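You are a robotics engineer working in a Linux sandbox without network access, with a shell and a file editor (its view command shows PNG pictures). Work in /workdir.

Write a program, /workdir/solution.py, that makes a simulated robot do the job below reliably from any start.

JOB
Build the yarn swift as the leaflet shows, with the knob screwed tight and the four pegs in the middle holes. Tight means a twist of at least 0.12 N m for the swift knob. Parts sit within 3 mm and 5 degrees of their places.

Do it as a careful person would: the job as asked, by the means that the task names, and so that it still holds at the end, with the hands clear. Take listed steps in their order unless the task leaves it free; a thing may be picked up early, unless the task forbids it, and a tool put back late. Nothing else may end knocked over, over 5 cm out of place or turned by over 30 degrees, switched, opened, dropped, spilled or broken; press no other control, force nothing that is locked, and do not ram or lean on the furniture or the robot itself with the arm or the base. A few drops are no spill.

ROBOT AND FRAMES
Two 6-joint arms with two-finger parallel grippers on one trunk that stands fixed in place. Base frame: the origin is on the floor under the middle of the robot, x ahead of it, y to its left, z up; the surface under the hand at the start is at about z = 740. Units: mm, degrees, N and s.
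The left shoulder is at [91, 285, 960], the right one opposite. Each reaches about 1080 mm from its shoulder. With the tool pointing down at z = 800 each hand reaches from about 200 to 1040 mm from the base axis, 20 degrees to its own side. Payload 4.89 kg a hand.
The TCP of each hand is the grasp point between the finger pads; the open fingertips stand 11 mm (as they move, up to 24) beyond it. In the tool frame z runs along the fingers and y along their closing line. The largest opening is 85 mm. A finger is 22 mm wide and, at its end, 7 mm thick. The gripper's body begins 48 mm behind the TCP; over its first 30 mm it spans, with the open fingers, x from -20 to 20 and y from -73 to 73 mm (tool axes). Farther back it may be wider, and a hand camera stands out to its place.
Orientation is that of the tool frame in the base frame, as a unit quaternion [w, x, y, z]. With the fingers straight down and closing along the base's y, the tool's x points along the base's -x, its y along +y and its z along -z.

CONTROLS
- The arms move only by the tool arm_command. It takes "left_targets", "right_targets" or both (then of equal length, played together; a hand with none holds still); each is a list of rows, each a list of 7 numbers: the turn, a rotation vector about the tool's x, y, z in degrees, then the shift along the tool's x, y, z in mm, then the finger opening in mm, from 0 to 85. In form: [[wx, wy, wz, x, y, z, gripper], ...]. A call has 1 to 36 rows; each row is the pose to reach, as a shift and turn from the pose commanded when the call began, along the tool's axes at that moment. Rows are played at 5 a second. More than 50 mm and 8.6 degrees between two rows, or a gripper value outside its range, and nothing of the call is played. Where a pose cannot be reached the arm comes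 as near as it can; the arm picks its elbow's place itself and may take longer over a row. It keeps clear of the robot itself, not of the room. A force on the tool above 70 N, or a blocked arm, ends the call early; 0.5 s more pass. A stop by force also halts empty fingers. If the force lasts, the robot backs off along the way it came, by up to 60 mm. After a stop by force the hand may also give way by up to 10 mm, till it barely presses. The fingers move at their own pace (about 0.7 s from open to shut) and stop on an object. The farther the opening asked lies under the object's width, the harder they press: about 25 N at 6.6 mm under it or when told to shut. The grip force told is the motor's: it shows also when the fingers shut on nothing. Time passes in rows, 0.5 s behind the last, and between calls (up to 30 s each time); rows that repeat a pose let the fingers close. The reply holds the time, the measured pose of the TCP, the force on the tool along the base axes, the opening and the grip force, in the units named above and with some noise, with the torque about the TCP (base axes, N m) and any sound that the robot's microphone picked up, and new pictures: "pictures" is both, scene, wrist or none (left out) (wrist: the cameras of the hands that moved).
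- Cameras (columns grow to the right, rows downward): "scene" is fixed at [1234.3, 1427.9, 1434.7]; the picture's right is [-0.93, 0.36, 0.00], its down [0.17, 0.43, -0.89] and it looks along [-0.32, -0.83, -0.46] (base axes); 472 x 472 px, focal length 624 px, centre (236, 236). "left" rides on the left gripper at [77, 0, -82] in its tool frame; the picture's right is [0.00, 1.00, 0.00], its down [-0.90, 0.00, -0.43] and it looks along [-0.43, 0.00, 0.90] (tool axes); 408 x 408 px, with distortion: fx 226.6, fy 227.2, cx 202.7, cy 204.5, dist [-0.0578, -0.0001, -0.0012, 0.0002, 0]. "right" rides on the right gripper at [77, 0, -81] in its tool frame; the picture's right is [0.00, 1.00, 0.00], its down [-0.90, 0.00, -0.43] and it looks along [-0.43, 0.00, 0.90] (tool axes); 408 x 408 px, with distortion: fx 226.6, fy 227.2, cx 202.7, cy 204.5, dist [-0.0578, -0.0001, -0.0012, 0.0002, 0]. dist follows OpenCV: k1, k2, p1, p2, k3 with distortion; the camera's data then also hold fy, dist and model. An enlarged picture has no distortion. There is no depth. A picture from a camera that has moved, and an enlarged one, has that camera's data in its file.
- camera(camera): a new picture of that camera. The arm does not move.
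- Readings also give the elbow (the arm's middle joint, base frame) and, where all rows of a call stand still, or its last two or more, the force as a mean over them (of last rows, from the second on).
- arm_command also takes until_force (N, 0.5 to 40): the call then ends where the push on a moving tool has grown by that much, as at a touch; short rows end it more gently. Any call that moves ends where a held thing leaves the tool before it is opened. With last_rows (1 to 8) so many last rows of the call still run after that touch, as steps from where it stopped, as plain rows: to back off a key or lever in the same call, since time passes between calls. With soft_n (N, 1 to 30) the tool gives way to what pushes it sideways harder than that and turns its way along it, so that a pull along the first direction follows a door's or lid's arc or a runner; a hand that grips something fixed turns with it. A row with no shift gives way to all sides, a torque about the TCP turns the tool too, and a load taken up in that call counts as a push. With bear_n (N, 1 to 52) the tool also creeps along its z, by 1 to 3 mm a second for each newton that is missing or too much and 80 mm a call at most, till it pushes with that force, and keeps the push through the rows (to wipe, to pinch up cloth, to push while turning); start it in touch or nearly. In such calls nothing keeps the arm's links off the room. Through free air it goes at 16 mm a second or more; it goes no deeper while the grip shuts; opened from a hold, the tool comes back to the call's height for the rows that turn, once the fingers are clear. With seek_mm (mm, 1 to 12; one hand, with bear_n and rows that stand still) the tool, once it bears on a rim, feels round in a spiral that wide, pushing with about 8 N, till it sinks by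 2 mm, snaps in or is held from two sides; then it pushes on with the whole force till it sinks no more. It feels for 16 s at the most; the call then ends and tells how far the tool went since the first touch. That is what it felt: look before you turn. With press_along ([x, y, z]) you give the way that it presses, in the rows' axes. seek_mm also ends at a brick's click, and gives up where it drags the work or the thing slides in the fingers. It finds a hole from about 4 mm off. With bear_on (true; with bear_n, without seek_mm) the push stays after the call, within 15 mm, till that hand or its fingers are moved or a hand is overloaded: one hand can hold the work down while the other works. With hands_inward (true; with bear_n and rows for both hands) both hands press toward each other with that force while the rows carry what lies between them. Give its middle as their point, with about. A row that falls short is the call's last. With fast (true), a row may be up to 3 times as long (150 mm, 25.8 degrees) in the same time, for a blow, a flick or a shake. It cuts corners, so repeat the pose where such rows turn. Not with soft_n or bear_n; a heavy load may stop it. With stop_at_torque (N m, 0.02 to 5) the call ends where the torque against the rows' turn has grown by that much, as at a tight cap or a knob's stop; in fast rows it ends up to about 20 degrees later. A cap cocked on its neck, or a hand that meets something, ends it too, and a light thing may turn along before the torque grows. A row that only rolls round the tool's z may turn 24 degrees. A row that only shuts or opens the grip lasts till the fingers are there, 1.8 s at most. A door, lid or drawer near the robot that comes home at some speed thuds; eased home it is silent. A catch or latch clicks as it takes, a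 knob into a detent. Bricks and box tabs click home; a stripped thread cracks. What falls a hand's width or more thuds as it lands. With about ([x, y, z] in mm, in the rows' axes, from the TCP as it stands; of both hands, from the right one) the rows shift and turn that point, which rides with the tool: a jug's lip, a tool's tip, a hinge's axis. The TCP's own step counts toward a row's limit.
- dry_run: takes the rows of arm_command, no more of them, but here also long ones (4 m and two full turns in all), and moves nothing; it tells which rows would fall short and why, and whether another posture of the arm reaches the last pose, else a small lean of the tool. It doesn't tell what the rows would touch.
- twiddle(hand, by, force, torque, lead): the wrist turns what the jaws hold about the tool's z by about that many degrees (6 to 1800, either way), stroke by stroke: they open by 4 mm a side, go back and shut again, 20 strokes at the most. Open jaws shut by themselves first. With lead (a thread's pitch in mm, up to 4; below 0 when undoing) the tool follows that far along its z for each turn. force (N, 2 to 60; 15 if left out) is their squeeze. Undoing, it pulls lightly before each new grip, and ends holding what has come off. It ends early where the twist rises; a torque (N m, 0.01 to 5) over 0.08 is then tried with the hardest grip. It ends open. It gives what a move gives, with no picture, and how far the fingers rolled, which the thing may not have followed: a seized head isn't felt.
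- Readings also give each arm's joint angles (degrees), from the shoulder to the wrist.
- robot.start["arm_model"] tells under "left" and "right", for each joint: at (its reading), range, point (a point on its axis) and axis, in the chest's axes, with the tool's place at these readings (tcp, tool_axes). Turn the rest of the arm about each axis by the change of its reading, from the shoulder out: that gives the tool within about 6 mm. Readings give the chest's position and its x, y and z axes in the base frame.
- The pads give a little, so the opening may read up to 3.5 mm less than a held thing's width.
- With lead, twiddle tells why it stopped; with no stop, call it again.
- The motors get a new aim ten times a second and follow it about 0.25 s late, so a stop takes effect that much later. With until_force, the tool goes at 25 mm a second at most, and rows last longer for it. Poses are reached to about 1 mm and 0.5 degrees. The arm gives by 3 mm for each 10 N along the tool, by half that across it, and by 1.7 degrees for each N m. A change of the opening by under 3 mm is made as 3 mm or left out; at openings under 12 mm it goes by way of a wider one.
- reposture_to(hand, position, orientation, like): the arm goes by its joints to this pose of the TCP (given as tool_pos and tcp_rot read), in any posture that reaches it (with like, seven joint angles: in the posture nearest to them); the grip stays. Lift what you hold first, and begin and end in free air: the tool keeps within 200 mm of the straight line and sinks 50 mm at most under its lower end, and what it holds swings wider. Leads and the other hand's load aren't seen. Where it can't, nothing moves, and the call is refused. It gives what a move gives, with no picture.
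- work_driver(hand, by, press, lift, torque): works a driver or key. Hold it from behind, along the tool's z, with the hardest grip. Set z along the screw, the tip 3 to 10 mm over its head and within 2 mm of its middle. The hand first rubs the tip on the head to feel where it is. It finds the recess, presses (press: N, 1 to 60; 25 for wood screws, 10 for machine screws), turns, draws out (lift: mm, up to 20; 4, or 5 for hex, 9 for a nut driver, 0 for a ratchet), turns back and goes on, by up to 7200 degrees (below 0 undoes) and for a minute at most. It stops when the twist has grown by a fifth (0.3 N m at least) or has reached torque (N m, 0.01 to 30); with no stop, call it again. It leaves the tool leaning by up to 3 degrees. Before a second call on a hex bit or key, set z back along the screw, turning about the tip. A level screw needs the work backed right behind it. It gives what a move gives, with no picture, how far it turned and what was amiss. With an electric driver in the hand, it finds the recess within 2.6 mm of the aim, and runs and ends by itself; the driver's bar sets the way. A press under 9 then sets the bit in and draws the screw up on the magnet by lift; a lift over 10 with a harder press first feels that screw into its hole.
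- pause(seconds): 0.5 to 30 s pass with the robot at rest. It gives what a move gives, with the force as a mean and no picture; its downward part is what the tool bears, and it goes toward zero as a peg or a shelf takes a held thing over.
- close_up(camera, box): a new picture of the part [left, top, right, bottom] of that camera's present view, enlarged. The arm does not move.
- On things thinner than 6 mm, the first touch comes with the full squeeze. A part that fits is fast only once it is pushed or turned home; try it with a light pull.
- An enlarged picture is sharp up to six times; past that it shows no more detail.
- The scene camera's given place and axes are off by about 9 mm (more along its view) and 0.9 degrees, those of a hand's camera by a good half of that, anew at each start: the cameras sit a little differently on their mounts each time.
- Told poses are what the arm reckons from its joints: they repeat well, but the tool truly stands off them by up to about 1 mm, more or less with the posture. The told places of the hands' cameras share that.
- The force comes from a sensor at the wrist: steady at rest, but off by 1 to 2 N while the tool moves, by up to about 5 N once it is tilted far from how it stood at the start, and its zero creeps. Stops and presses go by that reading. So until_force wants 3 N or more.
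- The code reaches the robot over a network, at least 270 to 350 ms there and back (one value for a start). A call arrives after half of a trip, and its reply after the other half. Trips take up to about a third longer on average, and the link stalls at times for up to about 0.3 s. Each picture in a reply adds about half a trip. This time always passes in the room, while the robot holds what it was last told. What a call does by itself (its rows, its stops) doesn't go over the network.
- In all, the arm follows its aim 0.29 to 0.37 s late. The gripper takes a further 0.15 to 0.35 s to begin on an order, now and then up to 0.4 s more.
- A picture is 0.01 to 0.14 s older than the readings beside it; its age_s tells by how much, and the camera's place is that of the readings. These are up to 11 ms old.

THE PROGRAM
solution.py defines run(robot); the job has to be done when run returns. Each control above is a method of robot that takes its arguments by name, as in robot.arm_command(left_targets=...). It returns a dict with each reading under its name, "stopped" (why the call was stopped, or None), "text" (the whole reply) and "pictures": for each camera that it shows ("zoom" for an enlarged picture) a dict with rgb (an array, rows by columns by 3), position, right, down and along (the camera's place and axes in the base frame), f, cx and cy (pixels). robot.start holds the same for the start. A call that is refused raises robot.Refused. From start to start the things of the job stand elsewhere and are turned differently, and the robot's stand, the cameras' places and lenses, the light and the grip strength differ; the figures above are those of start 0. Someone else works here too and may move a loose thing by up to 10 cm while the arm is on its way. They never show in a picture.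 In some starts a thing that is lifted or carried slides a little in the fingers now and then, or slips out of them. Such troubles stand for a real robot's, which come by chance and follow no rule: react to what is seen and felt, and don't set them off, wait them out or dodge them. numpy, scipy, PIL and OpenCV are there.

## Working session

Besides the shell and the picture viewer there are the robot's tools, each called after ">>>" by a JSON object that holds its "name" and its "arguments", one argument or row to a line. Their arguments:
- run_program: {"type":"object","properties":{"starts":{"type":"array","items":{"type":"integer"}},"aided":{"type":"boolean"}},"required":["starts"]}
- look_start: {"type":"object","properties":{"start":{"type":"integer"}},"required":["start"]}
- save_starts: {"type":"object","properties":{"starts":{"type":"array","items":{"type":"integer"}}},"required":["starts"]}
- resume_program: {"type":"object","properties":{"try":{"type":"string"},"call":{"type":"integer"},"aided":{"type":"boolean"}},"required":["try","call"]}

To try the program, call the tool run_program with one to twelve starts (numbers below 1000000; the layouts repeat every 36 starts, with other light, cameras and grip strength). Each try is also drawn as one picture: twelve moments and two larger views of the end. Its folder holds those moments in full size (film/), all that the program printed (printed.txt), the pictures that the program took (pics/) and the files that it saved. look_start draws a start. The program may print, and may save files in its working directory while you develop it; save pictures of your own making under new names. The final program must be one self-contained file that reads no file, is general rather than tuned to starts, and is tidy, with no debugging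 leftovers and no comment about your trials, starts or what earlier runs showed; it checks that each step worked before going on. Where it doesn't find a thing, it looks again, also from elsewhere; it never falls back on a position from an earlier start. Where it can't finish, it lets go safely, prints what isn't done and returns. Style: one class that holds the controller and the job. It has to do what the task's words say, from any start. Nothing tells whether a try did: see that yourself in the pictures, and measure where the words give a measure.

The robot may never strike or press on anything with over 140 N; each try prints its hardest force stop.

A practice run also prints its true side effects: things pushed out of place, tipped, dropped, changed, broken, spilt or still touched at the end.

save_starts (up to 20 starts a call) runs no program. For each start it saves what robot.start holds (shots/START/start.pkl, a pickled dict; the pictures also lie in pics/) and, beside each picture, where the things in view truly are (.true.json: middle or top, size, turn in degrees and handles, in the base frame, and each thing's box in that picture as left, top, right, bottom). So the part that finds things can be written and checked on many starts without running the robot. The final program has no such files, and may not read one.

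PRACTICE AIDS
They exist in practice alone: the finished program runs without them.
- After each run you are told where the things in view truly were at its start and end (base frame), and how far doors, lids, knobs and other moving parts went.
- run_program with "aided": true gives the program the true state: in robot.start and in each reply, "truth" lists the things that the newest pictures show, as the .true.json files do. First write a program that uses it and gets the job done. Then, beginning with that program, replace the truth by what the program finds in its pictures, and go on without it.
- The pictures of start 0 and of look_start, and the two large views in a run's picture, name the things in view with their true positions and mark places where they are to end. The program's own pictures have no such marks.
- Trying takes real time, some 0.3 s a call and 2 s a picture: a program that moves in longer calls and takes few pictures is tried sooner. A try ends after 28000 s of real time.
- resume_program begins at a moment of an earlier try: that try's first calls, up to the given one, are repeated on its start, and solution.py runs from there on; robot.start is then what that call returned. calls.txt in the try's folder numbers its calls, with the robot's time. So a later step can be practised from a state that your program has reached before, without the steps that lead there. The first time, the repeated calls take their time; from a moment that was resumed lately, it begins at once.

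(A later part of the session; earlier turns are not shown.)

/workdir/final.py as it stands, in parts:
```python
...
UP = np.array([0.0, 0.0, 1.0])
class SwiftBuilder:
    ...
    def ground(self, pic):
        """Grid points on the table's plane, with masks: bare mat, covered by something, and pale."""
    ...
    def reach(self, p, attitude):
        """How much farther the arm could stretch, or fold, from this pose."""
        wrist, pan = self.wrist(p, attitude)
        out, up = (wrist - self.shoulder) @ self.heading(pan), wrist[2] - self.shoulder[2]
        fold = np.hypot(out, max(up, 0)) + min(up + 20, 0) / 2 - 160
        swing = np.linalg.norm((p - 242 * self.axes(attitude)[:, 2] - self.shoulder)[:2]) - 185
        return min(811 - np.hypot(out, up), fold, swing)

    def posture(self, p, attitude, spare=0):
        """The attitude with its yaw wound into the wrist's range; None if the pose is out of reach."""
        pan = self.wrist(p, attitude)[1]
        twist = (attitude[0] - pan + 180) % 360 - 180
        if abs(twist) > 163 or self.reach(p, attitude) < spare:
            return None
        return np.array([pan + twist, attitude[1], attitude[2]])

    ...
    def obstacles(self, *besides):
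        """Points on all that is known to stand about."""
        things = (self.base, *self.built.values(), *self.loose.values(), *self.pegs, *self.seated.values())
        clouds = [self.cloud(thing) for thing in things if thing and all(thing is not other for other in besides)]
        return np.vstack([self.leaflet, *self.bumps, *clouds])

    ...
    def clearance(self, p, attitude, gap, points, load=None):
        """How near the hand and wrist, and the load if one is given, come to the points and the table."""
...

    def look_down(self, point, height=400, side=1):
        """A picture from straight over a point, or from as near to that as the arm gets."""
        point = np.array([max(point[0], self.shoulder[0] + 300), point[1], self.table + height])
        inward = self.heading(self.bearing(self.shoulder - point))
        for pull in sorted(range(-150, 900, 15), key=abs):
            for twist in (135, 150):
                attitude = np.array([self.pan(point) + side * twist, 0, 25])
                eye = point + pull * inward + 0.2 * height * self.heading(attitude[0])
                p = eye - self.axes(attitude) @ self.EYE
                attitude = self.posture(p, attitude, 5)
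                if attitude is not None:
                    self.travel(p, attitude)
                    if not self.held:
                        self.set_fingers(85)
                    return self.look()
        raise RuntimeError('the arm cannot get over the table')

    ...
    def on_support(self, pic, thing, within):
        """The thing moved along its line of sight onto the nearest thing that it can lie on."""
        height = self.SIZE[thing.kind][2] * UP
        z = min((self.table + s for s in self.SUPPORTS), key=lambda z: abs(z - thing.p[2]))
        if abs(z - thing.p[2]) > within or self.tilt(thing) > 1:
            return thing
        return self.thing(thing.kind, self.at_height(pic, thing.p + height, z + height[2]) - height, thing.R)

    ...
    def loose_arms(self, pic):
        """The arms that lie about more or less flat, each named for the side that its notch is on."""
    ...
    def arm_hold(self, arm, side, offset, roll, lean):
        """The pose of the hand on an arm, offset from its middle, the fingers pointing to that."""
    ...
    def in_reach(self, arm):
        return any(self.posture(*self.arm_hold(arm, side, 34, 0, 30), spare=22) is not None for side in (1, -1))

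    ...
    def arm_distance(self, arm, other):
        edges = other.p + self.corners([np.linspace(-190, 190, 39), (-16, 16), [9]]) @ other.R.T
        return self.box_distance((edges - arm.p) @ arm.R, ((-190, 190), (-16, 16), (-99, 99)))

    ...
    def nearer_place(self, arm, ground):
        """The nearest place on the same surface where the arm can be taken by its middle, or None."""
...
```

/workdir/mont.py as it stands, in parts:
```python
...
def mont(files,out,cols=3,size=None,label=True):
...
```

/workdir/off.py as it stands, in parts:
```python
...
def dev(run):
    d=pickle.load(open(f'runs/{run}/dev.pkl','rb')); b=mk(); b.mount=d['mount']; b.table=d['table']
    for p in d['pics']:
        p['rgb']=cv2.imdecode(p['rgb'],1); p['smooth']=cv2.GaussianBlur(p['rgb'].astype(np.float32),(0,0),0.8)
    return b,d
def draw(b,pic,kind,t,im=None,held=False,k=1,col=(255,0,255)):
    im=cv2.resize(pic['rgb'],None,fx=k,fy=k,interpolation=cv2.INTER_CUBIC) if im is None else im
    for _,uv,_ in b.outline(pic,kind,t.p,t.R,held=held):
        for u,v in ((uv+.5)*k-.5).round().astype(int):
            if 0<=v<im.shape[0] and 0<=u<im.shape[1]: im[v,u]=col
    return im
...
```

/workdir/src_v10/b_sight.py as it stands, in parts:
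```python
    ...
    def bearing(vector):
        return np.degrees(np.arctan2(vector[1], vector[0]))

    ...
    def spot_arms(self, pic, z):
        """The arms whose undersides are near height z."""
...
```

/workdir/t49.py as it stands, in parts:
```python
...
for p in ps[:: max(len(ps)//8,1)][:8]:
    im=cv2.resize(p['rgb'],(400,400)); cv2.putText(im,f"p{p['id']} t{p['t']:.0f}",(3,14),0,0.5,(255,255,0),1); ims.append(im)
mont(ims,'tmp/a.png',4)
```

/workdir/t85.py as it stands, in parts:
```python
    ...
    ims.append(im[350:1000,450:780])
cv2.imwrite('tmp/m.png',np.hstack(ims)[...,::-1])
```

```bash
cd /workdir && cat off.py && cat src/z_dev.py && ls runs/069_start230/pics | sed -n 20,80p | tr '\n' ' '
```

```text
"""offline harness: a builder without robot"""
import pickle,json,sys
exec(open('final.py').read())
from mont import mont
def mk(s=0):
    st=pickle.load(open(f'shots/{s}/start.pkl','rb'))
    return SwiftBuilder(Record(start=st))
def things(s):
    out={}
    for c in('scene','left','right'):
        for t in json.load(open(f'shots/{s}/pics/000_{c}.true.json'))['things']:
            out[(t['name'],tuple(t['centre']))]=t
    return list(out.values())
def dev(run):
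    d=pickle.load(open(f'runs/{run}/dev.pkl','rb')); b=mk(); b.mount=d['mount']; b.table=d['table']
    for p in d['pics']:
        p['rgb']=cv2.imdecode(p['rgb'],1); p['smooth']=cv2.GaussianBlur(p['rgb'].astype(np.float32),(0,0),0.8)
    return b,d
def draw(b,pic,kind,t,im=None,held=False,k=1,col=(255,0,255)):
    im=cv2.resize(pic['rgb'],None,fx=k,fy=k,interpolation=cv2.INTER_CUBIC) if im is None else im
    for _,uv,_ in b.outline(pic,kind,t.p,t.R,held=held):
        for u,v in ((uv+.5)*k-.5).round().astype(int):
            if 0<=v<im.shape[0] and 0<=u<im.shape[1]: im[v,u]=col
    return im
def fitpic(b,d,i):
    f=d['fits'][i]; b.mount=f['mount']; out=[]
    for pid,kind in f['views']:
        p=d['pics'][pid]; im=draw(b,p,kind,f['thing'],held=f['kw'].get('held',False),col=(0,255,255))
        im=draw(b,p,kind,f['res'],im,held=f['kw'].get('held',False))
        cv2.putText(im,f"#{i} p{pid} {kind} {f['match']:.2f}",(3,14),0,0.5,(255,255,0),1); out.append(im)
    return out

import pickle, traceback, sys, copy, os, json, time
CFG=__CFG__
STATE=('opening','mount','table','base','held','taken_at','loose','pegs','built','seated','leaflet')
class Dev(SwiftBuilder):
    def __init__(self, robot):
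        me=self; me.ncall=0
        class Spy:
            Refused=robot.Refused; start=robot.start
            def __getattr__(s,n):
                f=getattr(robot,n)
                def g(**k):
                    r=f(**k); me.ncall+=1
                    if n=='arm_command' and 'right_targets' in k: me.reading=r; me.say('right',r['right_tool_pos'],r['right_joint angles'],r['right_finger_gap'],r['right_force'],r['stopped'] or '')
                    if n in('twiddle','pause'):
                        me.reading=r; me.say(n,r['left_tool_pos'],r['left_finger_gap'],r['stopped'],[l[:200] for l in r['text'].split('\n') if l and not l.startswith(('left','right','time','chest','stopped'))])
                    return r
                return g
        if CFG.get('resume'):
            robot.start.setdefault('arm_model',{'left':{'point':[[0,0,0]]}})
        super().__init__(Spy()); self.pics=[]; self.fits=[]; self.snaps=[]; self.out=open('dev.txt','w')
        self.rng=np.random.default_rng(int(robot.start['pictures']['left']['rgb'].sum())+CFG.get('seed',0) if not CFG.get('resume') else CFG.get('seed',0))
        self.faults=dict(CFG.get('faults',{})); self.skip=0
        if CFG.get('resume'):
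            self.shoulder=CFG['shoulder']; self.__dict__.update(CFG['state']); self.skip=CFG['step']
    def say(self,*a):
        print('%6.1f'%self.reading['time'],*a,file=self.out); self.out.flush()
    def prepared(self,pic):
        p=super().prepared(pic); p['id']=len(self.pics); f=sys._getframe(2); names=[]
        while f and len(names)<3: names.append(f.f_code.co_name); f=f.f_back
        p['who']='<'.join(names); p['t']=self.reading['time']; self.pics.append({k:v for k,v in p.items() if k!='smooth'}); return p
    def fit(self,views,thing,spread,slack,**kw):
        r=super().fit(views,thing,spread,slack,**kw); f=sys._getframe(1); who=f.f_code.co_name
        if who in('<listcomp>','<genexpr>'): who=f.f_back.f_code.co_name
        self.fits.append(dict(who=who,views=[(p['id'],k) for p,k in views],thing=self.thing(thing.kind,thing.p,thing.R),spread=spread,slack=slack,kw=kw,res=self.thing(r.kind,r.p,r.R),match=r.match,mount=self.mount.copy(),table=self.table))
        if not who.startswith(('spot_','trial','range_peg','fit_fallen_')): self.say('fit#%d'%(len(self.fits)-1),who,[(p['id'],k) for p,k in views][:2],'m%.2f n%d'%(r.match,r.pieces),r.p.round(1),'d',(thing.R.T@(r.p-thing.p)).round(1),Rotation.from_matrix(thing.R.T@r.R).as_rotvec(degrees=True).round(1))
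        return r
    def check_peg(self,pic):
        a=self.in_hand(); n=len(self.fits); ok=super().check_peg(pic); b=self.in_hand()
        self.say('check_peg',pic['id'],ok,len(self.fits)-n,'m%.2f'%max(f['match'] for f in self.fits[n:]),(b.p-a.p).round(1),Rotation.from_matrix(a.R.T@b.R).as_rotvec(degrees=True).round(1)); return ok
    def site_cost(self,c):
        r=super().site_cost(c)
        if c is self.base.p: self.say('site_cost',round(r,1),c.round())
        return r
    def take(self,thing,p,a,**k):
        super().take(thing,p,a,**k); self.fuse=None
        if self.faults.get(thing.kind,0)>0 and self.rng.random()<CFG.get('p',1):
            self.faults[thing.kind]-=1; self.fuse=int(self.rng.integers(*CFG.get('rows',(2,34))))
    def command(self,rows,**o):
        if self.held and getattr(self,'fuse',None) is not None and not o:
            if self.fuse<len(rows):
                t=[[*map(float,r),0.] for r in rows[:self.fuse+1]]; w=self.gap()+5
                t+=[t[-1][:6]+[w]]*4
                self.reading=self.robot.arm_command(left_targets=t); self.say('FAULT drop',self.held.kind,self.in_hand().p.round()); self.fuse=None
                rows=np.zeros((3,6))
            else: self.fuse-=len(rows)
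        try: return super().command(rows,**o)
        finally:
            r=self.reading; f=sys._getframe(1); names=[]
            while f and len(names)<4:
                if f.f_code.co_name not in('move','lift','<lambda>','st','attempt'): names.append(f.f_code.co_name)
                f=f.f_back
            extra=[l[:110] for l in r['text'].split('\n') if l and not l.startswith(('left_','right_','time','chest','left joints allow','right joints allow')) and 'as was asked' not in l]
            self.say('cmd','<'.join(names[:3]),r['left_tool_pos'],self.attitude().round(0),'g',r['left_finger_gap'],'F',r['left_force'],{k:v for k,v in o.items() if k not in('press_along','about')} or '','TOUCH' if r['stopped'] else '',('load %s'%self.in_hand().p.round(1)) if self.held else '',extra or '')
    def slide_on(self):
        if CFG.get('aim'): self.move(self.pose()[0]+CFG['aim']*self.heading(self.rng.uniform(0,360)))
        super().slide_on()
    def fetch_disc(self,kind):
        plant=CFG.get('plant',{}).pop(kind,None)
        if plant is not None:
            plant=plant[int(self.rng.integers(len(plant)))]
            super().fetch_disc(kind)
            P=np.array([p.p for p in self.pegs]); home=self.taken_at[0]; m=P.mean(0)
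            a,b=max(itertools.combinations(P,2),key=lambda ab:np.linalg.norm(ab[0]-ab[1]))
            yaw=self.bearing(a-b)-np.degrees(np.arctan2(45,138)); R=self.turned(yaw)
            if (R.T@(home-m))[1]>0: yaw+=180; R=self.turned(yaw)
            at=lambda x,y: np.r_[(m+R@[x,y-37.5,0])[:2],self.table+20]
            x,y=plant; self.say('PLANT',kind,plant,at(x,y).round()); print('plant',kind,plant,file=sys.stdout)
            x0=-48 if kind=='bush' else min(x,10)
            p0,a0=self.taken_at; was=p0+self.axes(a0)@self.held.p
            offers=[(0,p0+(at(x0,-50)-was)*[1,1,0],(w,0,a0[2])) for w in range(0,360,10)]
            self.put_down(*self.best_pose(offers,self.gap()+14,self.obstacles(),45))
            d,_=self.find_disc(kind); way=(at(x,y)-d.p)*[1,1,0]; att=(self.bearing(-way),0,50)
            p=d.p+self.SIZE[kind][2]*UP-self.axes(att)@(-11,0,self.fingertip(0)); att=self.posture(p,att)
            if att is None: print('cannot plant',file=sys.stdout)
            else:
                self.reach_in(p,att)
                self.move(self.pose()[0]+way,pace=3,bear_n=4,press_along=[float(v) for v in -self.pose()[1][2]])
                self.lift(45,pace=6,until_force=10)
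        super().fetch_disc(kind)
    def attempt(self,name,step):
        self.nstep=getattr(self,'nstep',-1)+1
        if self.nstep<self.skip or (self.nstep>CFG.get('last',99) and name!='hands clear'): return True
        self.say('=====',name); first=[CFG.get('resume') and self.nstep==self.skip and CFG['again']]
        def st(again):
            again=again or first[0]
            self.snaps.append(dict(step=self.nstep,again=again,t=self.reading['time'],call=self.ncall,state=copy.deepcopy({k:getattr(self,k) for k in STATE})))
            try: step(again)
            except Exception as e: self.say('!!!!!',repr(e)); raise
        return super().attempt(name,st)
def run(robot):
    if CFG.get('resume'): CFG.update(pickle.loads(bytes.fromhex(CFG['resume'])))
    b=Dev(robot); import builtins; real=builtins.print
    globals()['print']=lambda *a,**k: None if (not k and str(a[0]).startswith('done')) else real(*a,**k)
    try: b.build()
    except Exception: real(traceback.format_exc()[-400:])
    finally:
        for p in b.pics:
            p['rgb']=cv2.imencode('.png',np.ascontiguousarray(p['rgb']))[1]
        pickle.dump(dict(pics=b.pics,fits=b.fits,mount=b.mount,table=b.table,snaps=b.snaps,shoulder=b.shoulder),open('dev.pkl','wb'))
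018_zoom.png 020_left.json 020_left.png 022_zoom.json 022_zoom.png 024_left.json 024_left.png 025_zoom.json 025_zoom.png 028_left.json 028_left.png 029_zoom.json 029_zoom.png 034_left.json 034_left.png 036_left.json 036_left.png 040_left.json 040_left.png 044_left.json 044_left.png 045_zoom.json 045_zoom.png 050_left.json 050_left.png 051_zoom.json 051_zoom.png 060_left.json 060_left.png 061_zoom.json 061_zoom.png 062_zoom.json 062_zoom.png 073_left.json 073_left.png 075_zoom.json 075_zoom.png 076_zoom.json 076_zoom.png 080_left.json 080_left.png 081_zoom.json 081_zoom.png 082_zoom.json 082_zoom.png 087_left.json 087_left.png 106_left.json 106_left.png 107_zoom.json 107_zoom.png 108_zoom.json 108_zoom.png 111_left.json 111_left.png 117_left.json 117_left.png 130_left.json 130_left.png 131_zoom.json 131_zoom.png 
```

```bash
cd /workdir && grep -n "    def " src/b_sight.py | cut -c1-140; sed -n '/def spot_arms(/,/def notch_to_the_left/p' src/b_sight.py
```

```text
5:    def heading(yaw):
9:    def bearing(vector):
13:    def turned(yaw, tilt=0):
17:    def axes(attitude):
22:    def ring(radius, height, x=0.0, count=48):
27:    def corners(box):
31:    def fingertip(gap):
35:    def thing(self, kind, p, R=np.eye(3)):
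38:    def pointing(self, kind, p, down):
43:    def arm_along(self, kind, middle, way):
48:    def apart(thing, other):
52:    def tilt(thing):
55:    def box(self, kind):
60:    def middle(self, thing):
63:    def in_hand(self):
68:    def note_in_hand(self, thing):
74:    def look(self):
77:    def enlarge(self, pic, point, radius):
85:    def prepared(self, pic):
92:    def camera(self, pic, mount=None):
98:    def project(self, pic, points, mount=None):
112:    def scale(self, pic, point):
117:    def at_height(self, pic, point, z):
122:    def unhidden(self, pic, with_load=True):
140:    def under_cross(self, pic, points):
150:    def sample(image, uv):
154:    def plan_view(self, pic, z, pitch):
165:    def outline(self, pic, kind, p, R, mount=None, held=False):
201:    def edge_image(pic, kind):
210:    def best_shift(image, uv, normal, reach):
224:    def edges(self, image, uv, normal, reach):
241:    def fit(self, views, thing, spread, slack, held=False, calibrate=False):
252:        def state(x):
258:        def misfit(x, targets):
264:        def pieces(x):
299:    def disc_means(image, pitch, inner, outer, sectors=1):
309:    def peaks(score, grid, apart, floor, count):
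314:    def round_spots(self, pic, kind, z, count):
332:    def tinted_spots(self, pic, kind, z, count):
344:    def spot_base(self, pic):
358:    def spot_discs(self, pic, kind):
368:    def disc_guesses(self, pic, kind):
375:    def fit_fallen_disc(self, pic, disc):
389:    def dark_wood(pic):
394:    def peg_spots(self, pic, z, downs, on_table=None):
428:    def spot_pegs(self, pic):
440:    def past(self, pic, things):
444:    def past_pegs(self, pic):
447:    def behind_pegs(self, eye, points):
453:    def fit_fallen_peg(self, pic, peg, thorough=False):
461:    def range_peg(self, pics, peg):
473:    def spot_fallen_pegs(self, pic):
489:    def showing(self, peg):
493:    def arm_guesses(self, pic, z):
518:    def spot_arms(self, pic, z):
534:    def ends_inward(self, pic, arm):
545:    def notch_side(self, pic, arm):
557:    def spot_arms_on_edge(self, pic):
574:    def notch_to_the_left(self, pic, arm):
585:    def ground(self, pic):
602:    def depth_in(ground, mask):
606:        def at(points):
    def spot_arms(self, pic, z):
        """The arms whose undersides are near height z."""
        found = []
        for first, last in self.arm_guesses(pic, z + 18):
            way = (last - first) / np.linalg.norm(last - first)
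            guess = self.arm_along('arm', (first + last) / 2, way)
            guess.p -= 9 * guess.R[:, 2]
            if any(abs(arm.R[:, 0] @ way) > 0.9 and self.apart(arm, guess) < 25 for arm in found):
                continue
            for pitch in (0, 5) if way[2] == 0 else (5,):
                arm = self.fit([(pic, 'arm')], guess, (5, 5, 8, 0, pitch, 3), 3)
                if arm.pieces >= 4 and arm.match > 0.7 and not self.ends_inward(pic, arm):
                    found.append(arm)
                    break
        return found

    def ends_inward(self, pic, arm):
        """Whether the wood ends on the inner side of a row of holes: then the other row is only stray marks."""
        for side in (1, -1):
            top = self.corners([side * np.array([68, 89, 181, 204]), (-9, 0, 9), [18]]).reshape(4, 3, 3)
            uv = self.project(pic, arm.p + top @ arm.R.T)
            colour, seen = self.sample(pic['smooth'], uv), self.sample(self.unhidden(pic), uv)
            inner, outer = np.median(np.linalg.norm(colour[::2] - colour[1::2], axis=2) * seen[::2] * seen[1::2], 1)
            if inner > 2 * outer + 50:
                return True
        return False

    def notch_side(self, pic, arm):
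        """Which arm it is: the one with its notch up shows two steps across its top."""
        close = self.enlarge(pic, arm.p + 18 * UP, 45)
        across = np.linspace(-11, 11, 12)
        along = np.arange(-26, 26.1, 0.5)
        top = np.stack(np.meshgrid(along, across, [18.0]), -1)[:, :, 0]
        profile = self.sample(close['smooth'], self.project(close, arm.p + top @ arm.R.T))
        step = np.linalg.norm(np.median(profile[:, 3:] - profile[:, :-3], 0), axis=1)
        at = (along[3:] + along[:-3]) / 2
        steps = [step[abs(at - side * 16.25) < 2].max() for side in (1, -1)]
        return 'lower arm' if min(steps) > 6 and max(steps) > 20 else 'upper arm'

    def spot_arms_on_edge(self, pic):
        """Long, narrow strips of pale wood on the table, the likeliest first."""
        grid, colour, seen = self.plan_view(pic, self.table + 20, 3)
        warmth = (colour[..., 0] - colour[..., 2]).clip(0, 60) * seen
        offsets, scores = np.stack(np.meshgrid(*[np.arange(-210, 211, 3)] * 2), -1), []
        for way in range(0, 180, 2):
            along, across = np.moveaxis(abs(offsets @ self.turned(way)[:2, :2]), 2, 0)
            inside = (along < 186) & (across < 8)
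            around = (along < 210) & (across < 34) & ((along > 196) | (across > 22))
            scores.append(cv2.filter2D(warmth, -1, inside / inside.sum() - around / around.sum()))
        spots = self.peaks(np.max(scores, 0), np.dstack([grid, 2 * np.argmax(scores, 0)]), 21, 22, 3)
        guesses = [self.thing('arm on edge', spot[:3] - 20 * UP, self.turned(spot[3])) for spot in spots]
        arms = [self.fit([(pic, 'arm on edge')], guess, (8, 8, 4, 0, 1, 3), 8) for guess in guesses]
        ground = self.ground(pic)
        on_table = self.depth_in(ground, ground.bare | ground.covered)
        return [arm for arm in arms if arm.match > 0.6 and on_table(arm.p) > 20]

    def notch_to_the_left(self, pic, arm):
```

```bash
cd /workdir && export OMP_NUM_THREADS=1 OPENBLAS_NUM_THREADS=1 && sed -n '/def arm_guesses/,/def spot_arms(/p;/def ground(/,$p' src/b_sight.py && cat > t94.py <<'E'
from off import *
b,d=dev('069_start230')
b.shoulder=d['shoulder']
s=[s for s in d['snaps'] if s['step']==3][0]
b.__dict__.update(s['state'])
print(s['t'],{k:v.p.round() for k,v in b.loose.items()})
ims=[]
for p in d['pics']:
    if 130<p['t']<300 and 'look_down' in p['who']:
        arms=b.loose_arms.__func__ and b.spot_arms(p,b.table+9)
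        print(p['id'],round(p['t']),p['who'],[(a.p.round(),round(b.bearing(a.R[:,0]))) for a in arms])
        im=p['rgb'].copy()
        for a in arms: draw(b,p,'arm',a,im)
        cv2.putText(im,f"{p['id']} t{p['t']:.0f}",(3,14),0,0.5,(255,255,0),1); ims.append(im)
mont(ims[:9],'tmp/m.png',3) if True else None
E
cat mont.py; python3 t94.py
```

```text
    def arm_guesses(self, pic, z):
        """Where an arm's two middle holes may be, going by the rows of three holes near height z."""
        grid, colour, seen = self.plan_view(pic, z, 1.5)
        red = np.sqrt(colour[..., 0] + 10)
        depth = np.sort(self.disc_means(red, 1.5, 7.5, 12, 8), 0)[1] - self.disc_means(red, 1.5, 0, 3.5)[0]
        holes, eye = self.peaks(depth * seen, grid, 9, 1.0, 60), self.camera(pic)[0]
        rows = [((first + last) / 2, (last - first) / 70) for first, last in itertools.combinations(holes, 2)
                if 52 < np.linalg.norm(last - first) < 92
                and np.linalg.norm(holes - (first + last) / 2, axis=1).min() < 3]
        for (middle, way), side in itertools.product(rows, (1, -1)):
            apart = np.linalg.norm(middle + np.outer([235, 270, 305], side * way)[:, None] - holes, axis=2)
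            index, hole = np.unravel_index(apart.argmin(), apart.shape)
            if apart.min() < 13:
                way = (holes[hole] - middle) / (235 + 35 * index)
                yield [eye + (end - eye) / np.linalg.norm(way) for end in (middle, middle + 270 * way)]
        pairs = [pair for pair in itertools.combinations(rows, 2) if np.linalg.norm(pair[1][0] - pair[0][0]) > 150]
        for pair, slope in itertools.product(pairs, (0, -0.15, 0.15, -0.3, 0.3)):
            line = self.heading(self.bearing(pair[1][0] - pair[0][0]))
            if all(np.linalg.norm(np.cross(way, line)) < 0.1 for _, way in pair):
                along = line * np.sqrt(1 - slope ** 2) + slope * UP
                ends = [eye + (middle - eye) * abs(along @ line - slope * ((middle - eye) @ line) / (z - eye[2]))
                        / np.linalg.norm(way) for middle, way in pair]
                if np.linalg.norm(ends[1] - ends[0] - 270 * along) < 40:
                    yield ends

    def spot_arms(self, pic, z):
    def ground(self, pic):
        """Grid points on the table's plane, with masks: bare mat, covered by something, and pale."""
        grid, colour, seen = self.plan_view(pic, self.table, 3)
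        green = (colour[..., 1] > 1.07 * colour[..., 0] + 3) & seen
        green = ndimage.binary_opening(green, iterations=2)
        green = ndimage.binary_closing(green, iterations=3) & seen
        labels, count = ndimage.label(green)
        sizes = ndimage.sum(green, labels, range(count + 1))
        green &= sizes[labels] > 500
        table = np.zeros(green.shape, np.uint8)
        if green.any():
            cv2.fillConvexPoly(table, cv2.convexHull(cv2.findNonZero(green.astype(np.uint8))), 1)
        inner = ndimage.binary_erosion(table, iterations=3)
        pale = (colour.min(2) > 0.82 * colour.max(2)) & (colour.min(2) > 130) & seen & ~green
        return Record(grid=grid, bare=green, covered=inner & seen & ~green, pale=pale)

    @staticmethod
    def depth_in(ground, mask):
        """A function that tells how far points lie inside a mask of the ground."""
        depth = 3 * ndimage.distance_transform_edt(mask)

        def at(points):
            cells = ((points - ground.grid[0, 0]) / 3).round().astype(int).clip(0, len(depth) - 1)
            return depth[cells[..., 1], cells[..., 0]]
        return at
import sys
from PIL import Image, ImageDraw
def mont(files,out,cols=3,size=None,label=True):
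    ims=[Image.open(f).convert('RGB') if isinstance(f,str) else Image.fromarray(f) for f in files]
    if size: ims=[i.resize((size,int(size*i.height/i.width)),Image.LANCZOS) for i in ims]
    w=max(i.width for i in ims);h=max(i.height for i in ims)
    rows=(len(ims)+cols-1)//cols
    M=Image.new('RGB',(w*cols,h*rows))
    for k,i in enumerate(ims):
        if label and isinstance(files[k],str):
            d=ImageDraw.Draw(i); t='/'.join(files[k].split('/')[-3:]); d.rectangle([0,0,6*len(t)+4,12],fill=(0,0,0)); d.text((2,0),t,fill=(255,255,0))
        M.paste(i,((k%cols)*w,(k//cols)*h))
    M.save(out)
if __name__=='__main__':
    mont(sys.argv[4:],sys.argv[1],int(sys.argv[2]),int(sys.argv[3]) or None)
662.9 {'collar': array([532., 147., 761.]), 'knob': array([474., 116., 750.]), 'upper arm': array([937., 299., 741.]), 'lower arm': array([939., 336., 741.])}
26 134 look_down<overviews<find_arm [(array([1074.,  493.,  747.]), -40), (array([1031.,  440.,  747.]), -39)]
30 176 look_down<overviews<find_arm [(array([1031.,  440.,  747.]), -39), (array([1060.,  493.,  747.]), -39)]
33 181 look_down<free_place<fetch_arm [(array([1032.,  440.,  747.]), -40), (array([1060.,  493.,  747.]), -39)]
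35 226 look_down<overviews<find_arm [(array([972., 386., 738.]), -38), (array([967., 345., 738.]), -38)]
38 230 look_down<free_place<fetch_arm [(array([967., 345., 737.]), -39), (array([972., 386., 738.]), -38)]
40 261 look_down<overviews<find_base [(array([964., 339., 737.]), -36), (array([965., 377., 738.]), -36)]
41 263 look_down<overviews<arm_is_on [(array([964., 339., 737.]), -36), (array([965., 378., 738.]), -36)]
42 274 look_down<overviews<arm_is_on [(array([966., 376., 738.]), -36), (array([964., 338., 737.]), -36)]
43 287 look_down<overviews<find_arm [(array([963., 338., 738.]), -36), (array([965., 377., 738.]), -36)]
46 291 look_down<free_place<fetch_arm [(array([963., 338., 737.]), -36), (array([965., 377., 737.]), -36)]
```

View /workdir/tmp/m.png

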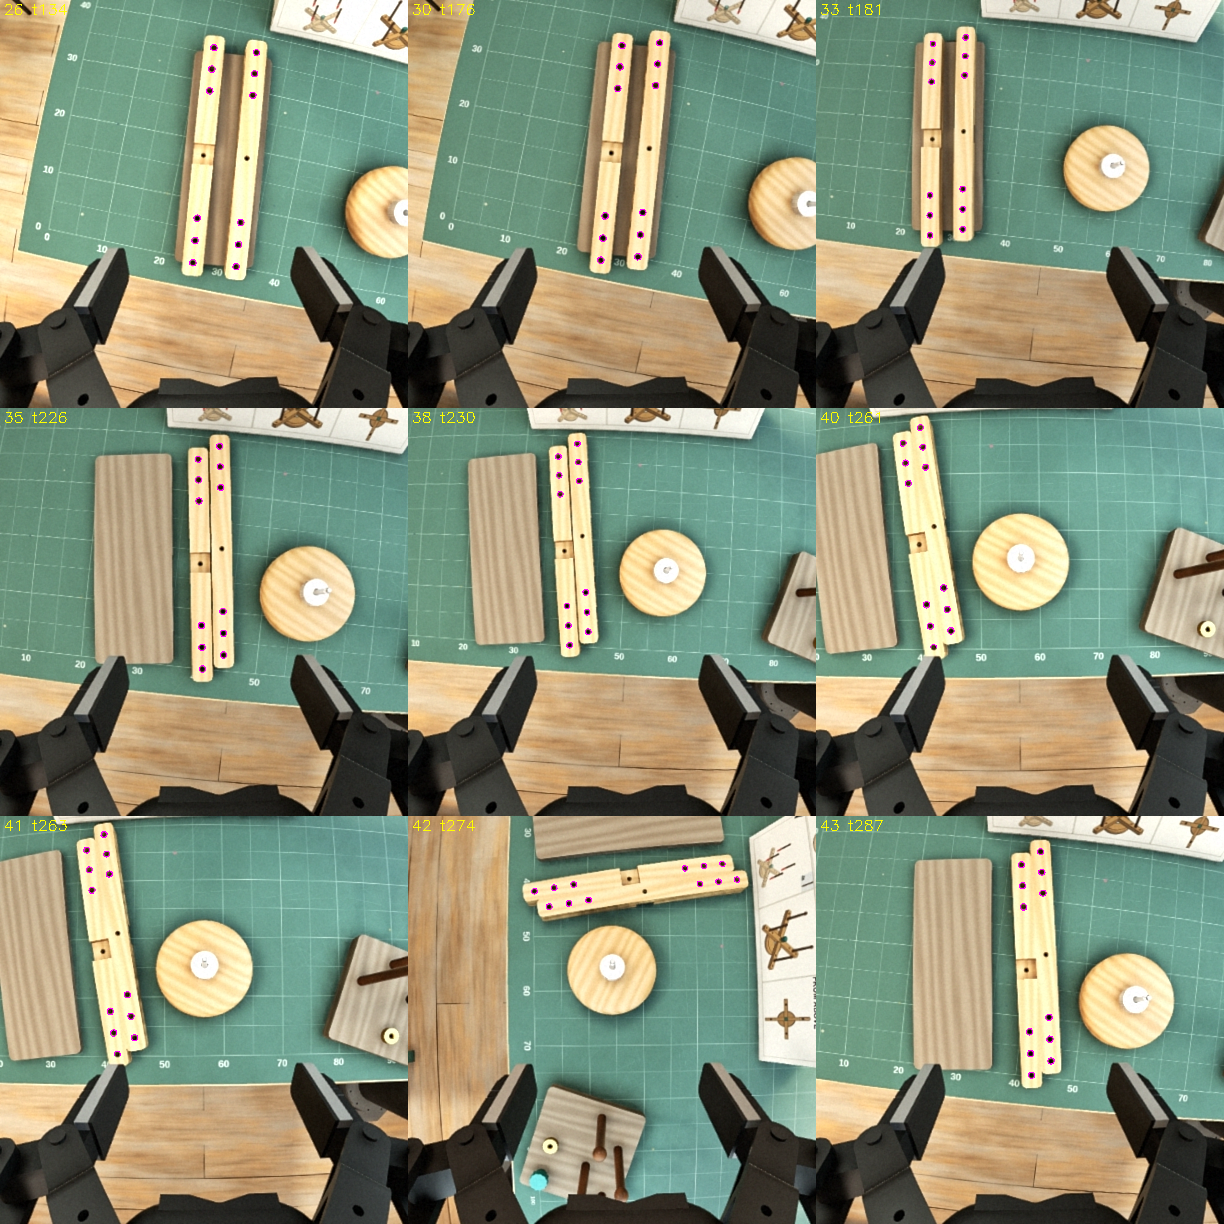

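```bash
cd /workdir && sed -n 660,737p src/d_job.py; echo ......; sed -n 888,1062p src/d_job.py; echo ......; sed -n 1204,1260p src/d_job.py
```

```text
    def note_built(self, kind, R=np.eye(3)):
        self.loose.pop(kind, None)
        self.built[kind] = self.thing(kind, self.base.p + self.SEAT[kind] * UP, R)

    def cross_costs(self, centre, yaws, mate=None):
        """For each yaw of the hand: how awkward it is to lay the first arm so, and its mate across it.

        The first arm may come to lie a little off that yaw.
        """
        points = self.beside_the_cross()
        pickup = mate and self.best_arm_hold(mate, [34], [0], (30, 35), points)
        laying, costs = {}, []
        for yaw in {(yaw + turn) % 360 for yaw in yaws for turn in (0, 85, 95, 265, 275)}:
            arm = self.thing('lower arm', centre + self.SEAT['lower arm'] * UP, self.turned(yaw))
            laying[yaw] = self.awkwardness(*self.arm_hold(arm, -1, 34, 0, 33), 46, points, 80)
        for yaw in yaws:
            arm = self.thing('lower arm', centre + self.SEAT['lower arm'] * UP, self.turned(yaw))
            local = (points - arm.p) @ arm.R
            room = min(self.box_distance(local, ((-190, 190), (-16, 16), (-30, 130))),
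                       self.box_distance(local, ((-16, 16), (-190, 190), (-30, 130))))
            cost = max(30 - room, 0) + 3 * max(12 - room, 0)
            cost += min(laying[(yaw + turn - 5) % 360] + laying[(yaw + turn + 5) % 360] for turn in (90, 270)) / 2
            if mate:
                cost += 2 * max(25 - self.arm_distance(arm, mate), 0)
            if pickup:
                cost += 2 * max(22 - self.clearance(*pickup[:2], 46, self.cloud(arm)), 0)
            costs.append(laying[yaw] + cost)
        return costs

    def turn_for_mate(self):
        """Puts the upper arm back and pushes the lower one round to where the hand can lay that across it."""
        self.put_back()
        self.find_swift()
        yaws, now = np.arange(0, 360, 5), self.bearing(self.built['lower arm'].R[:, 0])
        turns = (yaws - now + 90) % 180 - 90
        costs = self.cross_costs(self.base.p, yaws, self.loose.get('upper arm')) + abs(turns) / 5
        self.swing_arms(turns[np.argmin(np.where(abs(turns) > 8, costs, np.inf))])

    def arm_ways(self):
        """The ways the hand may face with an arm. The first arm leaves room for the cross and its mate."""
        if 'lower arm' in self.built:
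            return [(0, self.bearing(self.built['lower arm'].R[:, 1]) + yaw) for yaw in (0, 180)]
        yaws = range(0, 360, 5)
        return list(zip(self.cross_costs(self.base.p, yaws, self.loose.get('upper arm')), yaws))

    def arm_is_on(self, kind):
        """Looks, from two sides if need be, whether the arm lies on its seat, and notes it if so."""
        for pic in itertools.islice(self.overviews(self.base), 2):
            arms = [arm for arm in self.arms_on_seat(pic) if self.apart(arm, self.base) < 10]
            if kind == 'lower arm' and arms:
                self.note_swift(arms[0].p)
                self.note_built(kind, self.turned(self.bearing(arms[0].R[:, 0])))
                return True
            if len(arms) == 2 and self.apart(*arms) < 4 and abs(arms[0].R[:, 0] @ arms[1].R[:, 0]) < 0.06:
                self.note_built(kind, self.turned(90) @ self.built['lower arm'].R)
                self.note_arm(arms[0])
                return True
        return False

    def fit_arm(self, kind, again):
        """Steps 3 and 4: the arm with its notch up, then the other one crosswise into it."""
        if self.held and self.held.kind != kind:
            self.put_back()
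        if again and not self.held:
            self.find_swift()
            if self.arm_is_on(kind):
                return
        if kind == 'lower arm':
            self.make_room()
        if not self.held:
            self.fetch_arm(kind)
        self.line_up(self.arm_ways)
        self.slide_on()
        if not self.arm_is_on(kind):
            self.loose[kind] = self.thing(kind, self.base.p)
            raise RuntimeError(f'the {kind} is not on its seat')

......
            raise self.setback(f'the {thing.kind} is no longer where it was')
        self.take(near, p + near.p - thing.p + station * (near.R - thing.R)[:, 2], attitude)
        self.draw_out()

    def open_mat(self, thing):
        """Middles of bare patches of the mat that are well in reach, the nearest to a thing first."""
        found = []
        for turn in (130, 230):
            ground = self.ground(self.look_down(self.base.p + 180 * self.heading(self.pan(self.base.p) + turn)))
            spots = ground.grid[::8, ::8].reshape(-1, 3)
            far = np.linalg.norm((spots - self.shoulder)[:, :2], axis=1)
            room = self.depth_in(ground, ground.bare)(spots)
            found += list(spots[(room > (70 if thing.kind == 'peg' else 50)) & (far > 480) & (far < 900)])
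        return sorted(found, key=lambda spot: np.linalg.norm(spot - thing.p))[:100]

    def set_aside(self, spots, handy=lambda place: True):
        """Sets the load down at a handy one of these spots: a peg lying, other parts as upright as the hand can."""
        kind, upright = self.held.kind, self.carrying(UP, 0)[1][2]
        leans = [(upright + tilt + 180) % 360 - 180 for tilt in (0, 90, -90, 180) if tilt % 180 or kind != 'peg']
        lean = min(leans, key=lambda lean: max(-45 - lean, lean - 55, 0))
        body = self.held.p + self.corners(self.box(kind)) @ self.held.R.T
        for spot, yaw in itertools.product(spots, range(0, 360, 30)):
            attitude = np.array([yaw, 0, np.clip(lean, -42, 52)])
            R = self.axes(attitude)
            p = spot - np.r_[(R @ body.mean(0))[:2], (body @ R[2]).min()]
            if self.awkwardness(p, attitude, self.gap() + 14, self.obstacles(), 45) < 5:
                if handy(self.thing(kind, p + R @ self.held.p, R @ self.held.R)):
                    self.put_down(p, attitude)
                    return
        raise RuntimeError(f'there is no room to set the {kind} down')

    def pushes(self, thing, body, on_table):
        """Offers for pushing this piece of a thing toward more room: (cost, start, attitude, end)."""
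        others, own = self.obstacles(thing), self.cloud(thing)
        centre = np.r_[body.mean(0)[:2], body[:, 2].min()]
        beside = others[(others[:, 2] > centre[2] + 3) & (others[:, 2] < centre[2] + 130), :2]
        for push in map(self.heading, range(0, 360, 20)):
            start, end = centre - (((centre - body) @ push).max() + 14) * push, centre + 25 * push
            rooms = [np.linalg.norm(beside - (centre + k * push)[:2], axis=1).min(initial=70) for k in (0, 20, 50)]
            if rooms[1] < rooms[0] - 2 or on_table(centre + 50 * push) <= min(on_table(centre), 60):
                continue
            for attitude in itertools.product(range(0, 360, 30), [0], (0, 20, 40, -20)):
                R = self.axes(attitude)
                tips = (3 + 11 * abs(R[2, 0])) * UP - self.fingertip(0) * R[:, 2]
                way = [start + 25 * UP, start + 12 * UP, *np.linspace(start, end, 4)]
                if self.clearance(start + tips, attitude, 0, own) > 0:
                    if all(self.clearance(q + tips, attitude, 0, others) > 2 for q in way):
                        cost = 200 + abs(attitude[2]) / 5 + rooms[0] - 2 * rooms[2] - 15 * abs(R[:, 1] @ push)
                        yield cost, start + tips, attitude, end + tips

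    def swing_arms(self, turn):
        """Pushes the swift's arms round by so much. False if the hand cannot get at them."""
        hub, offers, around = self.built['lower arm'], [], self.beside_the_cross()
        spokes = range(0, 360, 90 if 'upper arm' in self.built else 180)

        def swung(p, attitude, angle):
            return hub.p + self.turned(angle) @ (p - hub.p), np.add(attitude, (angle, 0, 0))

        for spoke, far, yaw in itertools.product(spokes, (170, 120, 85), range(0, 360, 30)):
            p = hub.p + hub.R @ self.turned(spoke) @ [far, -np.copysign(32, turn), 6 + self.fingertip(0)]
            cost = sum(self.awkwardness(*swung(p, (yaw, 0, 0), k * turn), 0, around, 45) for k in (0.5, 1))
            offers.append((cost - far / 20, p, (yaw, 0, 0)))
        choice = self.best_pose(offers, 0, self.obstacles(), 45)
        if not choice:
            return False
        self.reach_in(*choice)
        for angle in np.linspace(0, turn + np.copysign(3, turn), int(abs(turn) / 12) + 2)[1:]:
            if self.move(*swung(*choice, angle), pace=3, until_force=6):
                break
        self.lift(45, pace=6, until_force=10)
        self.note_swift(hub.p, angle)
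        self.find_swift()
        return True

    def turn_cross(self, thing):
        """Pushes the swift's arms round till a thing lies midway between them. False if that is no help."""
        hub = self.built.get('lower arm')
        if not hub or self.apart(thing, hub) > 250:
            return False
        if thing.kind in self.DISCS and self.middle(thing)[2] > hub.p[2] + 18:    # it would ride along
            return False
        period = 90 if 'upper arm' in self.built else 180
        turn = self.bearing(hub.R.T @ (self.middle(thing) - hub.p)) % period - period / 2
        return abs(turn) > 12 and self.swing_arms(turn)

    def drag(self, disc, on_table):
        """Pinches a bush, collar or knob, however it lies, and draws it toward more room. False if it cannot."""
        others, gap, offers = self.obstacles(disc), self.SIZE[disc.kind][1] + 14, []
        p = self.middle(disc) + (self.fingertip(gap) - min(self.SIZE[disc.kind][2] / 2, 7) + 2) * UP
        for yaw, way in itertools.product(range(0, 360, 10), range(0, 360, 30)):
            end = p + 45 * self.heading(way)
            rooms = [self.clearance(q, (yaw, 0, 0), gap, others) for q in np.linspace(p, end, 4)[1:]]
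            if min(rooms) > 3 and on_table(end) > 50:
                offers.append((-np.linalg.norm((others - end)[:, :2], axis=1).min(), p, (yaw, 0, 0), end))
        choice = self.best_hold(offers, gap - 14, gap, others)
        if not choice:
            return False
        self.reach_in(p, choice[1], gap)
        self.set_fingers(0)
        self.move(self.pose()[0] + choice[2] - p + 2 * UP, pace=4, until_force=8)
        self.lift(self.table - disc.p[2] - 15, pace=3, until_force=4)
        self.set_fingers(gap)
        self.lift(45, pace=6, until_force=10)
        return True

    def slide(self, disc, on_table):
        """Draws a flat bush or collar toward more room with the shut fingertips on its top. False if it cannot."""
        if disc.kind == 'knob' or self.tilt(disc) > 1:
            return False
        _, width, height = self.SIZE[disc.kind]
        others, offers = self.obstacles(disc), []
        beside = others[others[:, 2] > disc.p[2] + 3, :2]
        for yaw, lean in itertools.product(range(0, 360, 10), (20, 35, 50)):
            p = disc.p + height * UP - self.axes((yaw, 0, lean)) @ (-11, 0, self.fingertip(0))
            way = np.outer((0, 15, 30, 50), self.heading(yaw))
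            rooms = [np.linalg.norm(beside - q[:2], axis=1).min(initial=70) for q in disc.p + way]
            if min(rooms) > min(rooms[0] - 1, width / 2 + 2) and on_table(disc.p + way[-1]) > 50:
                cost = sum(self.awkwardness(q, (yaw, 0, lean), 0, others, 45) for q in p + way[1:])
                offers.append((cost + 70 - rooms[-1], p, (yaw, 0, lean), way[-1]))
        choice = self.best_pose(offers, 0, others, 45)
        if not choice:
            return False
        p, attitude, way = choice
        self.reach_in(p, attitude)
        self.move(self.pose()[0] + way, pace=3, bear_n=4, press_along=[float(x) for x in -self.pose()[1][2]])
        self.lift(45, pace=6, until_force=10)
        return True

    def reach_in(self, p, attitude, gap=0):
        """Brings the fingertips down to a pose, or till they touch."""
        self.set_fingers(gap)
        self.travel(p + 45 * UP, attitude)
        if self.move(p, attitude, pace=5, until_force=4):
            self.lift(2)

    def nudge(self, thing):
        """Makes room round a part that the fingers cannot get at: turns the swift, or shifts the part."""
        if self.turn_cross(thing):
            return
        ground = self.ground(self.look_down(thing.p))
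        on_table = self.depth_in(ground, ground.bare | ground.covered)
        x, y, z = self.box(thing.kind)
        pieces = [(x, y, z)]
        if thing.kind == 'peg':
            pieces = [(x, y, (top - 16, top)) for top in (8, -50, -105)]
        elif 'arm' in thing.kind:
            pieces = [((end - 20, end + 20), y, z) for end in (-170, 170)]
        elif self.drag(thing, on_table) or self.slide(thing, on_table):
            return
        offers = [offer for piece in pieces
                  for offer in self.pushes(thing, thing.p + self.corners(piece) @ thing.R.T, on_table)]
        choice = self.best_pose(offers, 0, self.obstacles(thing), 45)
        if not choice:
            raise RuntimeError(f'the hand cannot get at the {thing.kind}')
        p, attitude, end = choice
        self.reach_in(p, attitude)
        self.move(self.pose()[0] + end - p, pace=3, until_force=6)
        self.lift(45, pace=6, until_force=10)

    def right_disc(self, disc):
        """Turns a fallen bush, collar or knob upright, or by a quarter turn at least if it lies on its head."""
        station = self.SIZE[disc.kind][2] / 2 + 6 * (disc.kind == 'knob' and self.tilt(disc) < 135)
        manners = [(100 * ((angle + 40 + 5 * side) // 90) + abs(angle - self.tilt(disc)) / 5 + 3 * (side < 0),
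                    station, side, angle) for side in (1, -1) for angle in range(0, 181, 10)]
        flipped = self.pointing(disc.kind, 2 * self.middle(disc) - disc.p, disc.R[:, 2])
        for limit, lying in itertools.product((100, np.inf), [disc] if disc.kind == 'knob' else [disc, flipped]):
            hold = self.best_side_hold(lying, [way for way in manners if way[0] < limit], self.obstacles(disc))
            if hold:
                spots = self.open_mat(disc)
                self.take_from_side(lying, hold)
                self.set_aside(spots, lambda place: self.tilt(place) < 20 or self.best_side_hold(
                    place, [(0, station, 1, self.tilt(place) - 50)], self.obstacles()))
                return
        self.nudge(disc)

......
    # ------------------------------------------------------------------ the job

    def attempt(self, name, step):
        """Runs a step, and again after trouble. True once it has worked."""
        self.bumps, self.setbacks = [], []
        for count in range(self.TRIES):
            try:
                if count:
                    self.draw_back()
                if count % 3 == 2:
                    self.put_back()
                step(count > 0)
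                print(f'done: {name}')
                return True
            except (RuntimeError, ValueError, LookupError, self.robot.Refused) as trouble:
                print(f'{name}: {trouble}')
        return False

    def draw_back(self):
        """Rises clear of whatever the hand was at."""
        if not self.held and self.gap() < 10:
            self.set_fingers(30)
        height = self.table + (130 if not self.held or self.held.kind != 'peg' else 215) - self.pose()[0][2]
        if height > 0:
            self.lift(height, pace=4, until_force=10)

    def build(self):
        steps = [('finding the parts', lambda again: self.get_bearings()),
                 ('bush on the spindle', partial(self.fit_disc, 'bush')),
                 ('lower arm on the spindle', partial(self.fit_arm, 'lower arm')),
                 ('upper arm crosswise', partial(self.fit_arm, 'upper arm')),
                 ('collar on the spindle', partial(self.fit_disc, 'collar')),
                 ('knob screwed tight', self.screw_knob)]
        steps += [(f'peg {count} in a middle hole', partial(self.fit_peg, count)) for count in range(1, 5)]
        while steps and self.attempt(*steps[0]):
            steps.pop(0)
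        self.attempt('hands clear', self.withdraw)
        print('not done: ' + '; '.join(name for name, _ in steps) if steps else 'The swift is built.')

    def withdraw(self, again):
        """Puts back what the hand still holds, or failing that sets it down, and takes the hand away."""
        self.draw_back()
        if self.held and again:
            self.lift(self.table - self.pose()[0][2], pace=4, until_force=4)
            self.release()
        self.put_back()
        self.look_down(self.sweep()[0])
```

```bash
cd /workdir && export OMP_NUM_THREADS=1 OPENBLAS_NUM_THREADS=1 && cat > t95.py <<'E'
from off import *
b,d=dev('069_start230')
b.shoulder=d['shoulder']
print([(s['step'],round(s['t']),s['call']) for s in d['snaps']])
s=[s for s in d['snaps'] if s['step']==2][0]
b.__dict__.update(s['state'])
for i in (26,30,35):
    p=d['pics'][i]
    arms=sorted(b.spot_arms(p,b.table+9),key=lambda a:-a.p[0]-a.p[1])
    arms=[b.on_support(p,a,4.5) for a in arms]
    for a,k in zip(arms,b.ARMS): a.kind=k; b.loose[k]=a
    arm,other=arms
    print(i,arm.p.round(1),other.p.round(1),'dist',b.arm_distance(arm,other),'in reach',b.in_reach(arm))
    for side in (1,-1):
      for off,roll in ((34,0),(55,0),(75,0),(75,8),(75,-8)):
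        for lean in (30,35):
            q,a=b.arm_hold(arm,side,off,roll,lean)
            print('  ',side,off,roll,lean,'reach %.1f %.1f'%(b.reach(q,a),b.reach(q+45*UP,a)),'post',b.posture(q,a) is not None,'clear %.1f'%b.clearance(q,a,46,b.obstacles(arm)))
    pl=b.nearer_place(arm,b.ground(p)); print('  nearer',pl and (pl.p.round(1),b.arm_distance(pl,other)))
E
python3 t95.py
```

```text
[(0, 0, 0), (1, 73, 30), (2, 127, 58), (2, 256, 118), (2, 317, 146), (2, 376, 173), (2, 436, 200), (2, 493, 226), (2, 553, 254), (2, 614, 282), (3, 663, 305)]
26 [1074.1  493.4  749.6] [1031.   441.1  749.6] dist 35.52117258514746 in reach False
   1 34 0 30 reach 12.5 11.4 post True clear 0.0
   1 34 0 35 reach 23.4 23.2 post True clear 0.0
   1 55 0 30 reach 26.1 24.8 post True clear 0.0
   1 55 0 35 reach 36.8 36.5 post True clear 0.0
   1 75 0 30 reach 38.6 37.4 post True clear 0.0
   1 75 0 35 reach 49.2 48.8 post True clear 0.0
   1 75 8 30 reach 16.1 14.1 post True clear 0.0
   1 75 8 35 reach 28.6 27.5 post True clear 0.1
   1 75 -8 30 reach 61.6 60.9 post True clear 0.0
   1 75 -8 35 reach 70.8 71.0 post True clear 0.0
   -1 34 0 30 reach -232.6 -236.3 post False clear 11.3
   -1 34 0 35 reach -251.3 -254.8 post False clear 9.4
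   -1 55 0 30 reach -249.5 -253.2 post False clear 10.9
   -1 55 0 35 reach -268.4 -271.8 post False clear 9.2
   -1 75 0 30 reach -265.8 -269.4 post False clear 11.5
   -1 75 0 35 reach -284.8 -288.2 post False clear 9.3
   -1 75 8 30 reach -245.4 -248.9 post False clear 7.2
   -1 75 8 35 reach -265.8 -269.1 post False clear 4.7
   -1 75 -8 30 reach -290.5 -294.4 post False clear 15.5
   -1 75 -8 35 reach -308.7 -312.3 post False clear 15.6
  nearer (array([1060. ,  492. ,  749.6]), np.float64(25.53199507125313))
30 [1059.2  492.8  749.6] [1031.   440.9  749.6] dist 25.34437621132296 in reach True
   1 34 0 30 reach 27.9 26.8 post True clear 0.0
   1 34 0 35 reach 38.9 38.6 post True clear 0.0
   1 55 0 30 reach 41.5 40.2 post True clear 0.0
   1 55 0 35 reach 52.2 51.9 post True clear 0.0
   1 75 0 30 reach 54.1 52.8 post True clear 0.0
   1 75 0 35 reach 64.7 64.3 post True clear 0.0
   1 75 8 30 reach 31.5 29.5 post True clear 0.0
   1 75 8 35 reach 44.1 42.9 post True clear 0.0
   1 75 -8 30 reach 77.0 76.3 post True clear 0.0
   1 75 -8 35 reach 86.2 86.5 post True clear 0.0
   -1 34 0 30 reach -218.2 -222.0 post False clear 5.1
   -1 34 0 35 reach -236.9 -240.5 post False clear 5.1
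   -1 55 0 30 reach -235.2 -238.9 post False clear 5.2
   -1 55 0 35 reach -254.1 -257.6 post False clear 5.2
   -1 75 0 30 reach -251.5 -255.2 post False clear 5.2
   -1 75 0 35 reach -270.6 -274.0 post False clear 5.3
   -1 75 8 30 reach -231.3 -234.8 post False clear 3.6
   -1 75 8 35 reach -251.8 -255.1 post False clear 3.6
   -1 75 -8 30 reach -276.1 -280.0 post False clear 6.1
   -1 75 -8 35 reach -294.4 -298.1 post False clear 6.1
  nearer (array([1051.5,  499.1,  749.6]), np.float64(25.344376211322995))
35 [971.2 386.  740.6] [966.5 345.2 740.6] dist 2.326199783564171 in reach True
   1 34 0 30 reach 132.4 131.9 post True clear 0.0
   1 34 0 35 reach 144.3 145.0 post True clear 0.0
   1 55 0 30 reach 148.1 147.5 post True clear 0.0
   1 55 0 35 reach 159.9 160.5 post True clear 0.0
   1 75 0 30 reach 162.8 162.2 post True clear 0.0
   1 75 0 35 reach 174.5 175.1 post True clear 0.0
   1 75 8 30 reach 143.7 142.3 post True clear 0.0
   1 75 8 35 reach 157.3 157.0 post True clear 0.0
   1 75 -8 30 reach 182.7 182.7 post True clear 0.0
   1 75 -8 35 reach 193.3 194.5 post True clear 0.0
   -1 34 0 30 reach -141.0 -144.8 post False clear 0.0
   -1 34 0 35 reach -161.6 -165.1 post False clear 0.0
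   -1 55 0 30 reach -159.4 -163.2 post False clear 0.0
   -1 55 0 35 reach -180.1 -183.5 post False clear 0.0
   -1 75 0 30 reach -177.0 -180.7 post False clear 0.0
   -1 75 0 35 reach -197.8 -201.2 post False clear 0.0
   -1 75 8 30 reach -160.5 -164.0 post False clear 0.0
   -1 75 8 35 reach -182.6 -185.9 post False clear 0.0
   -1 75 -8 30 reach -198.3 -202.2 post False clear 0.2
   -1 75 -8 35 reach -218.4 -222.0 post False clear 0.0
  nearer (array([963.4, 392.2, 740.6]), np.float64(2.326199783564139))
```

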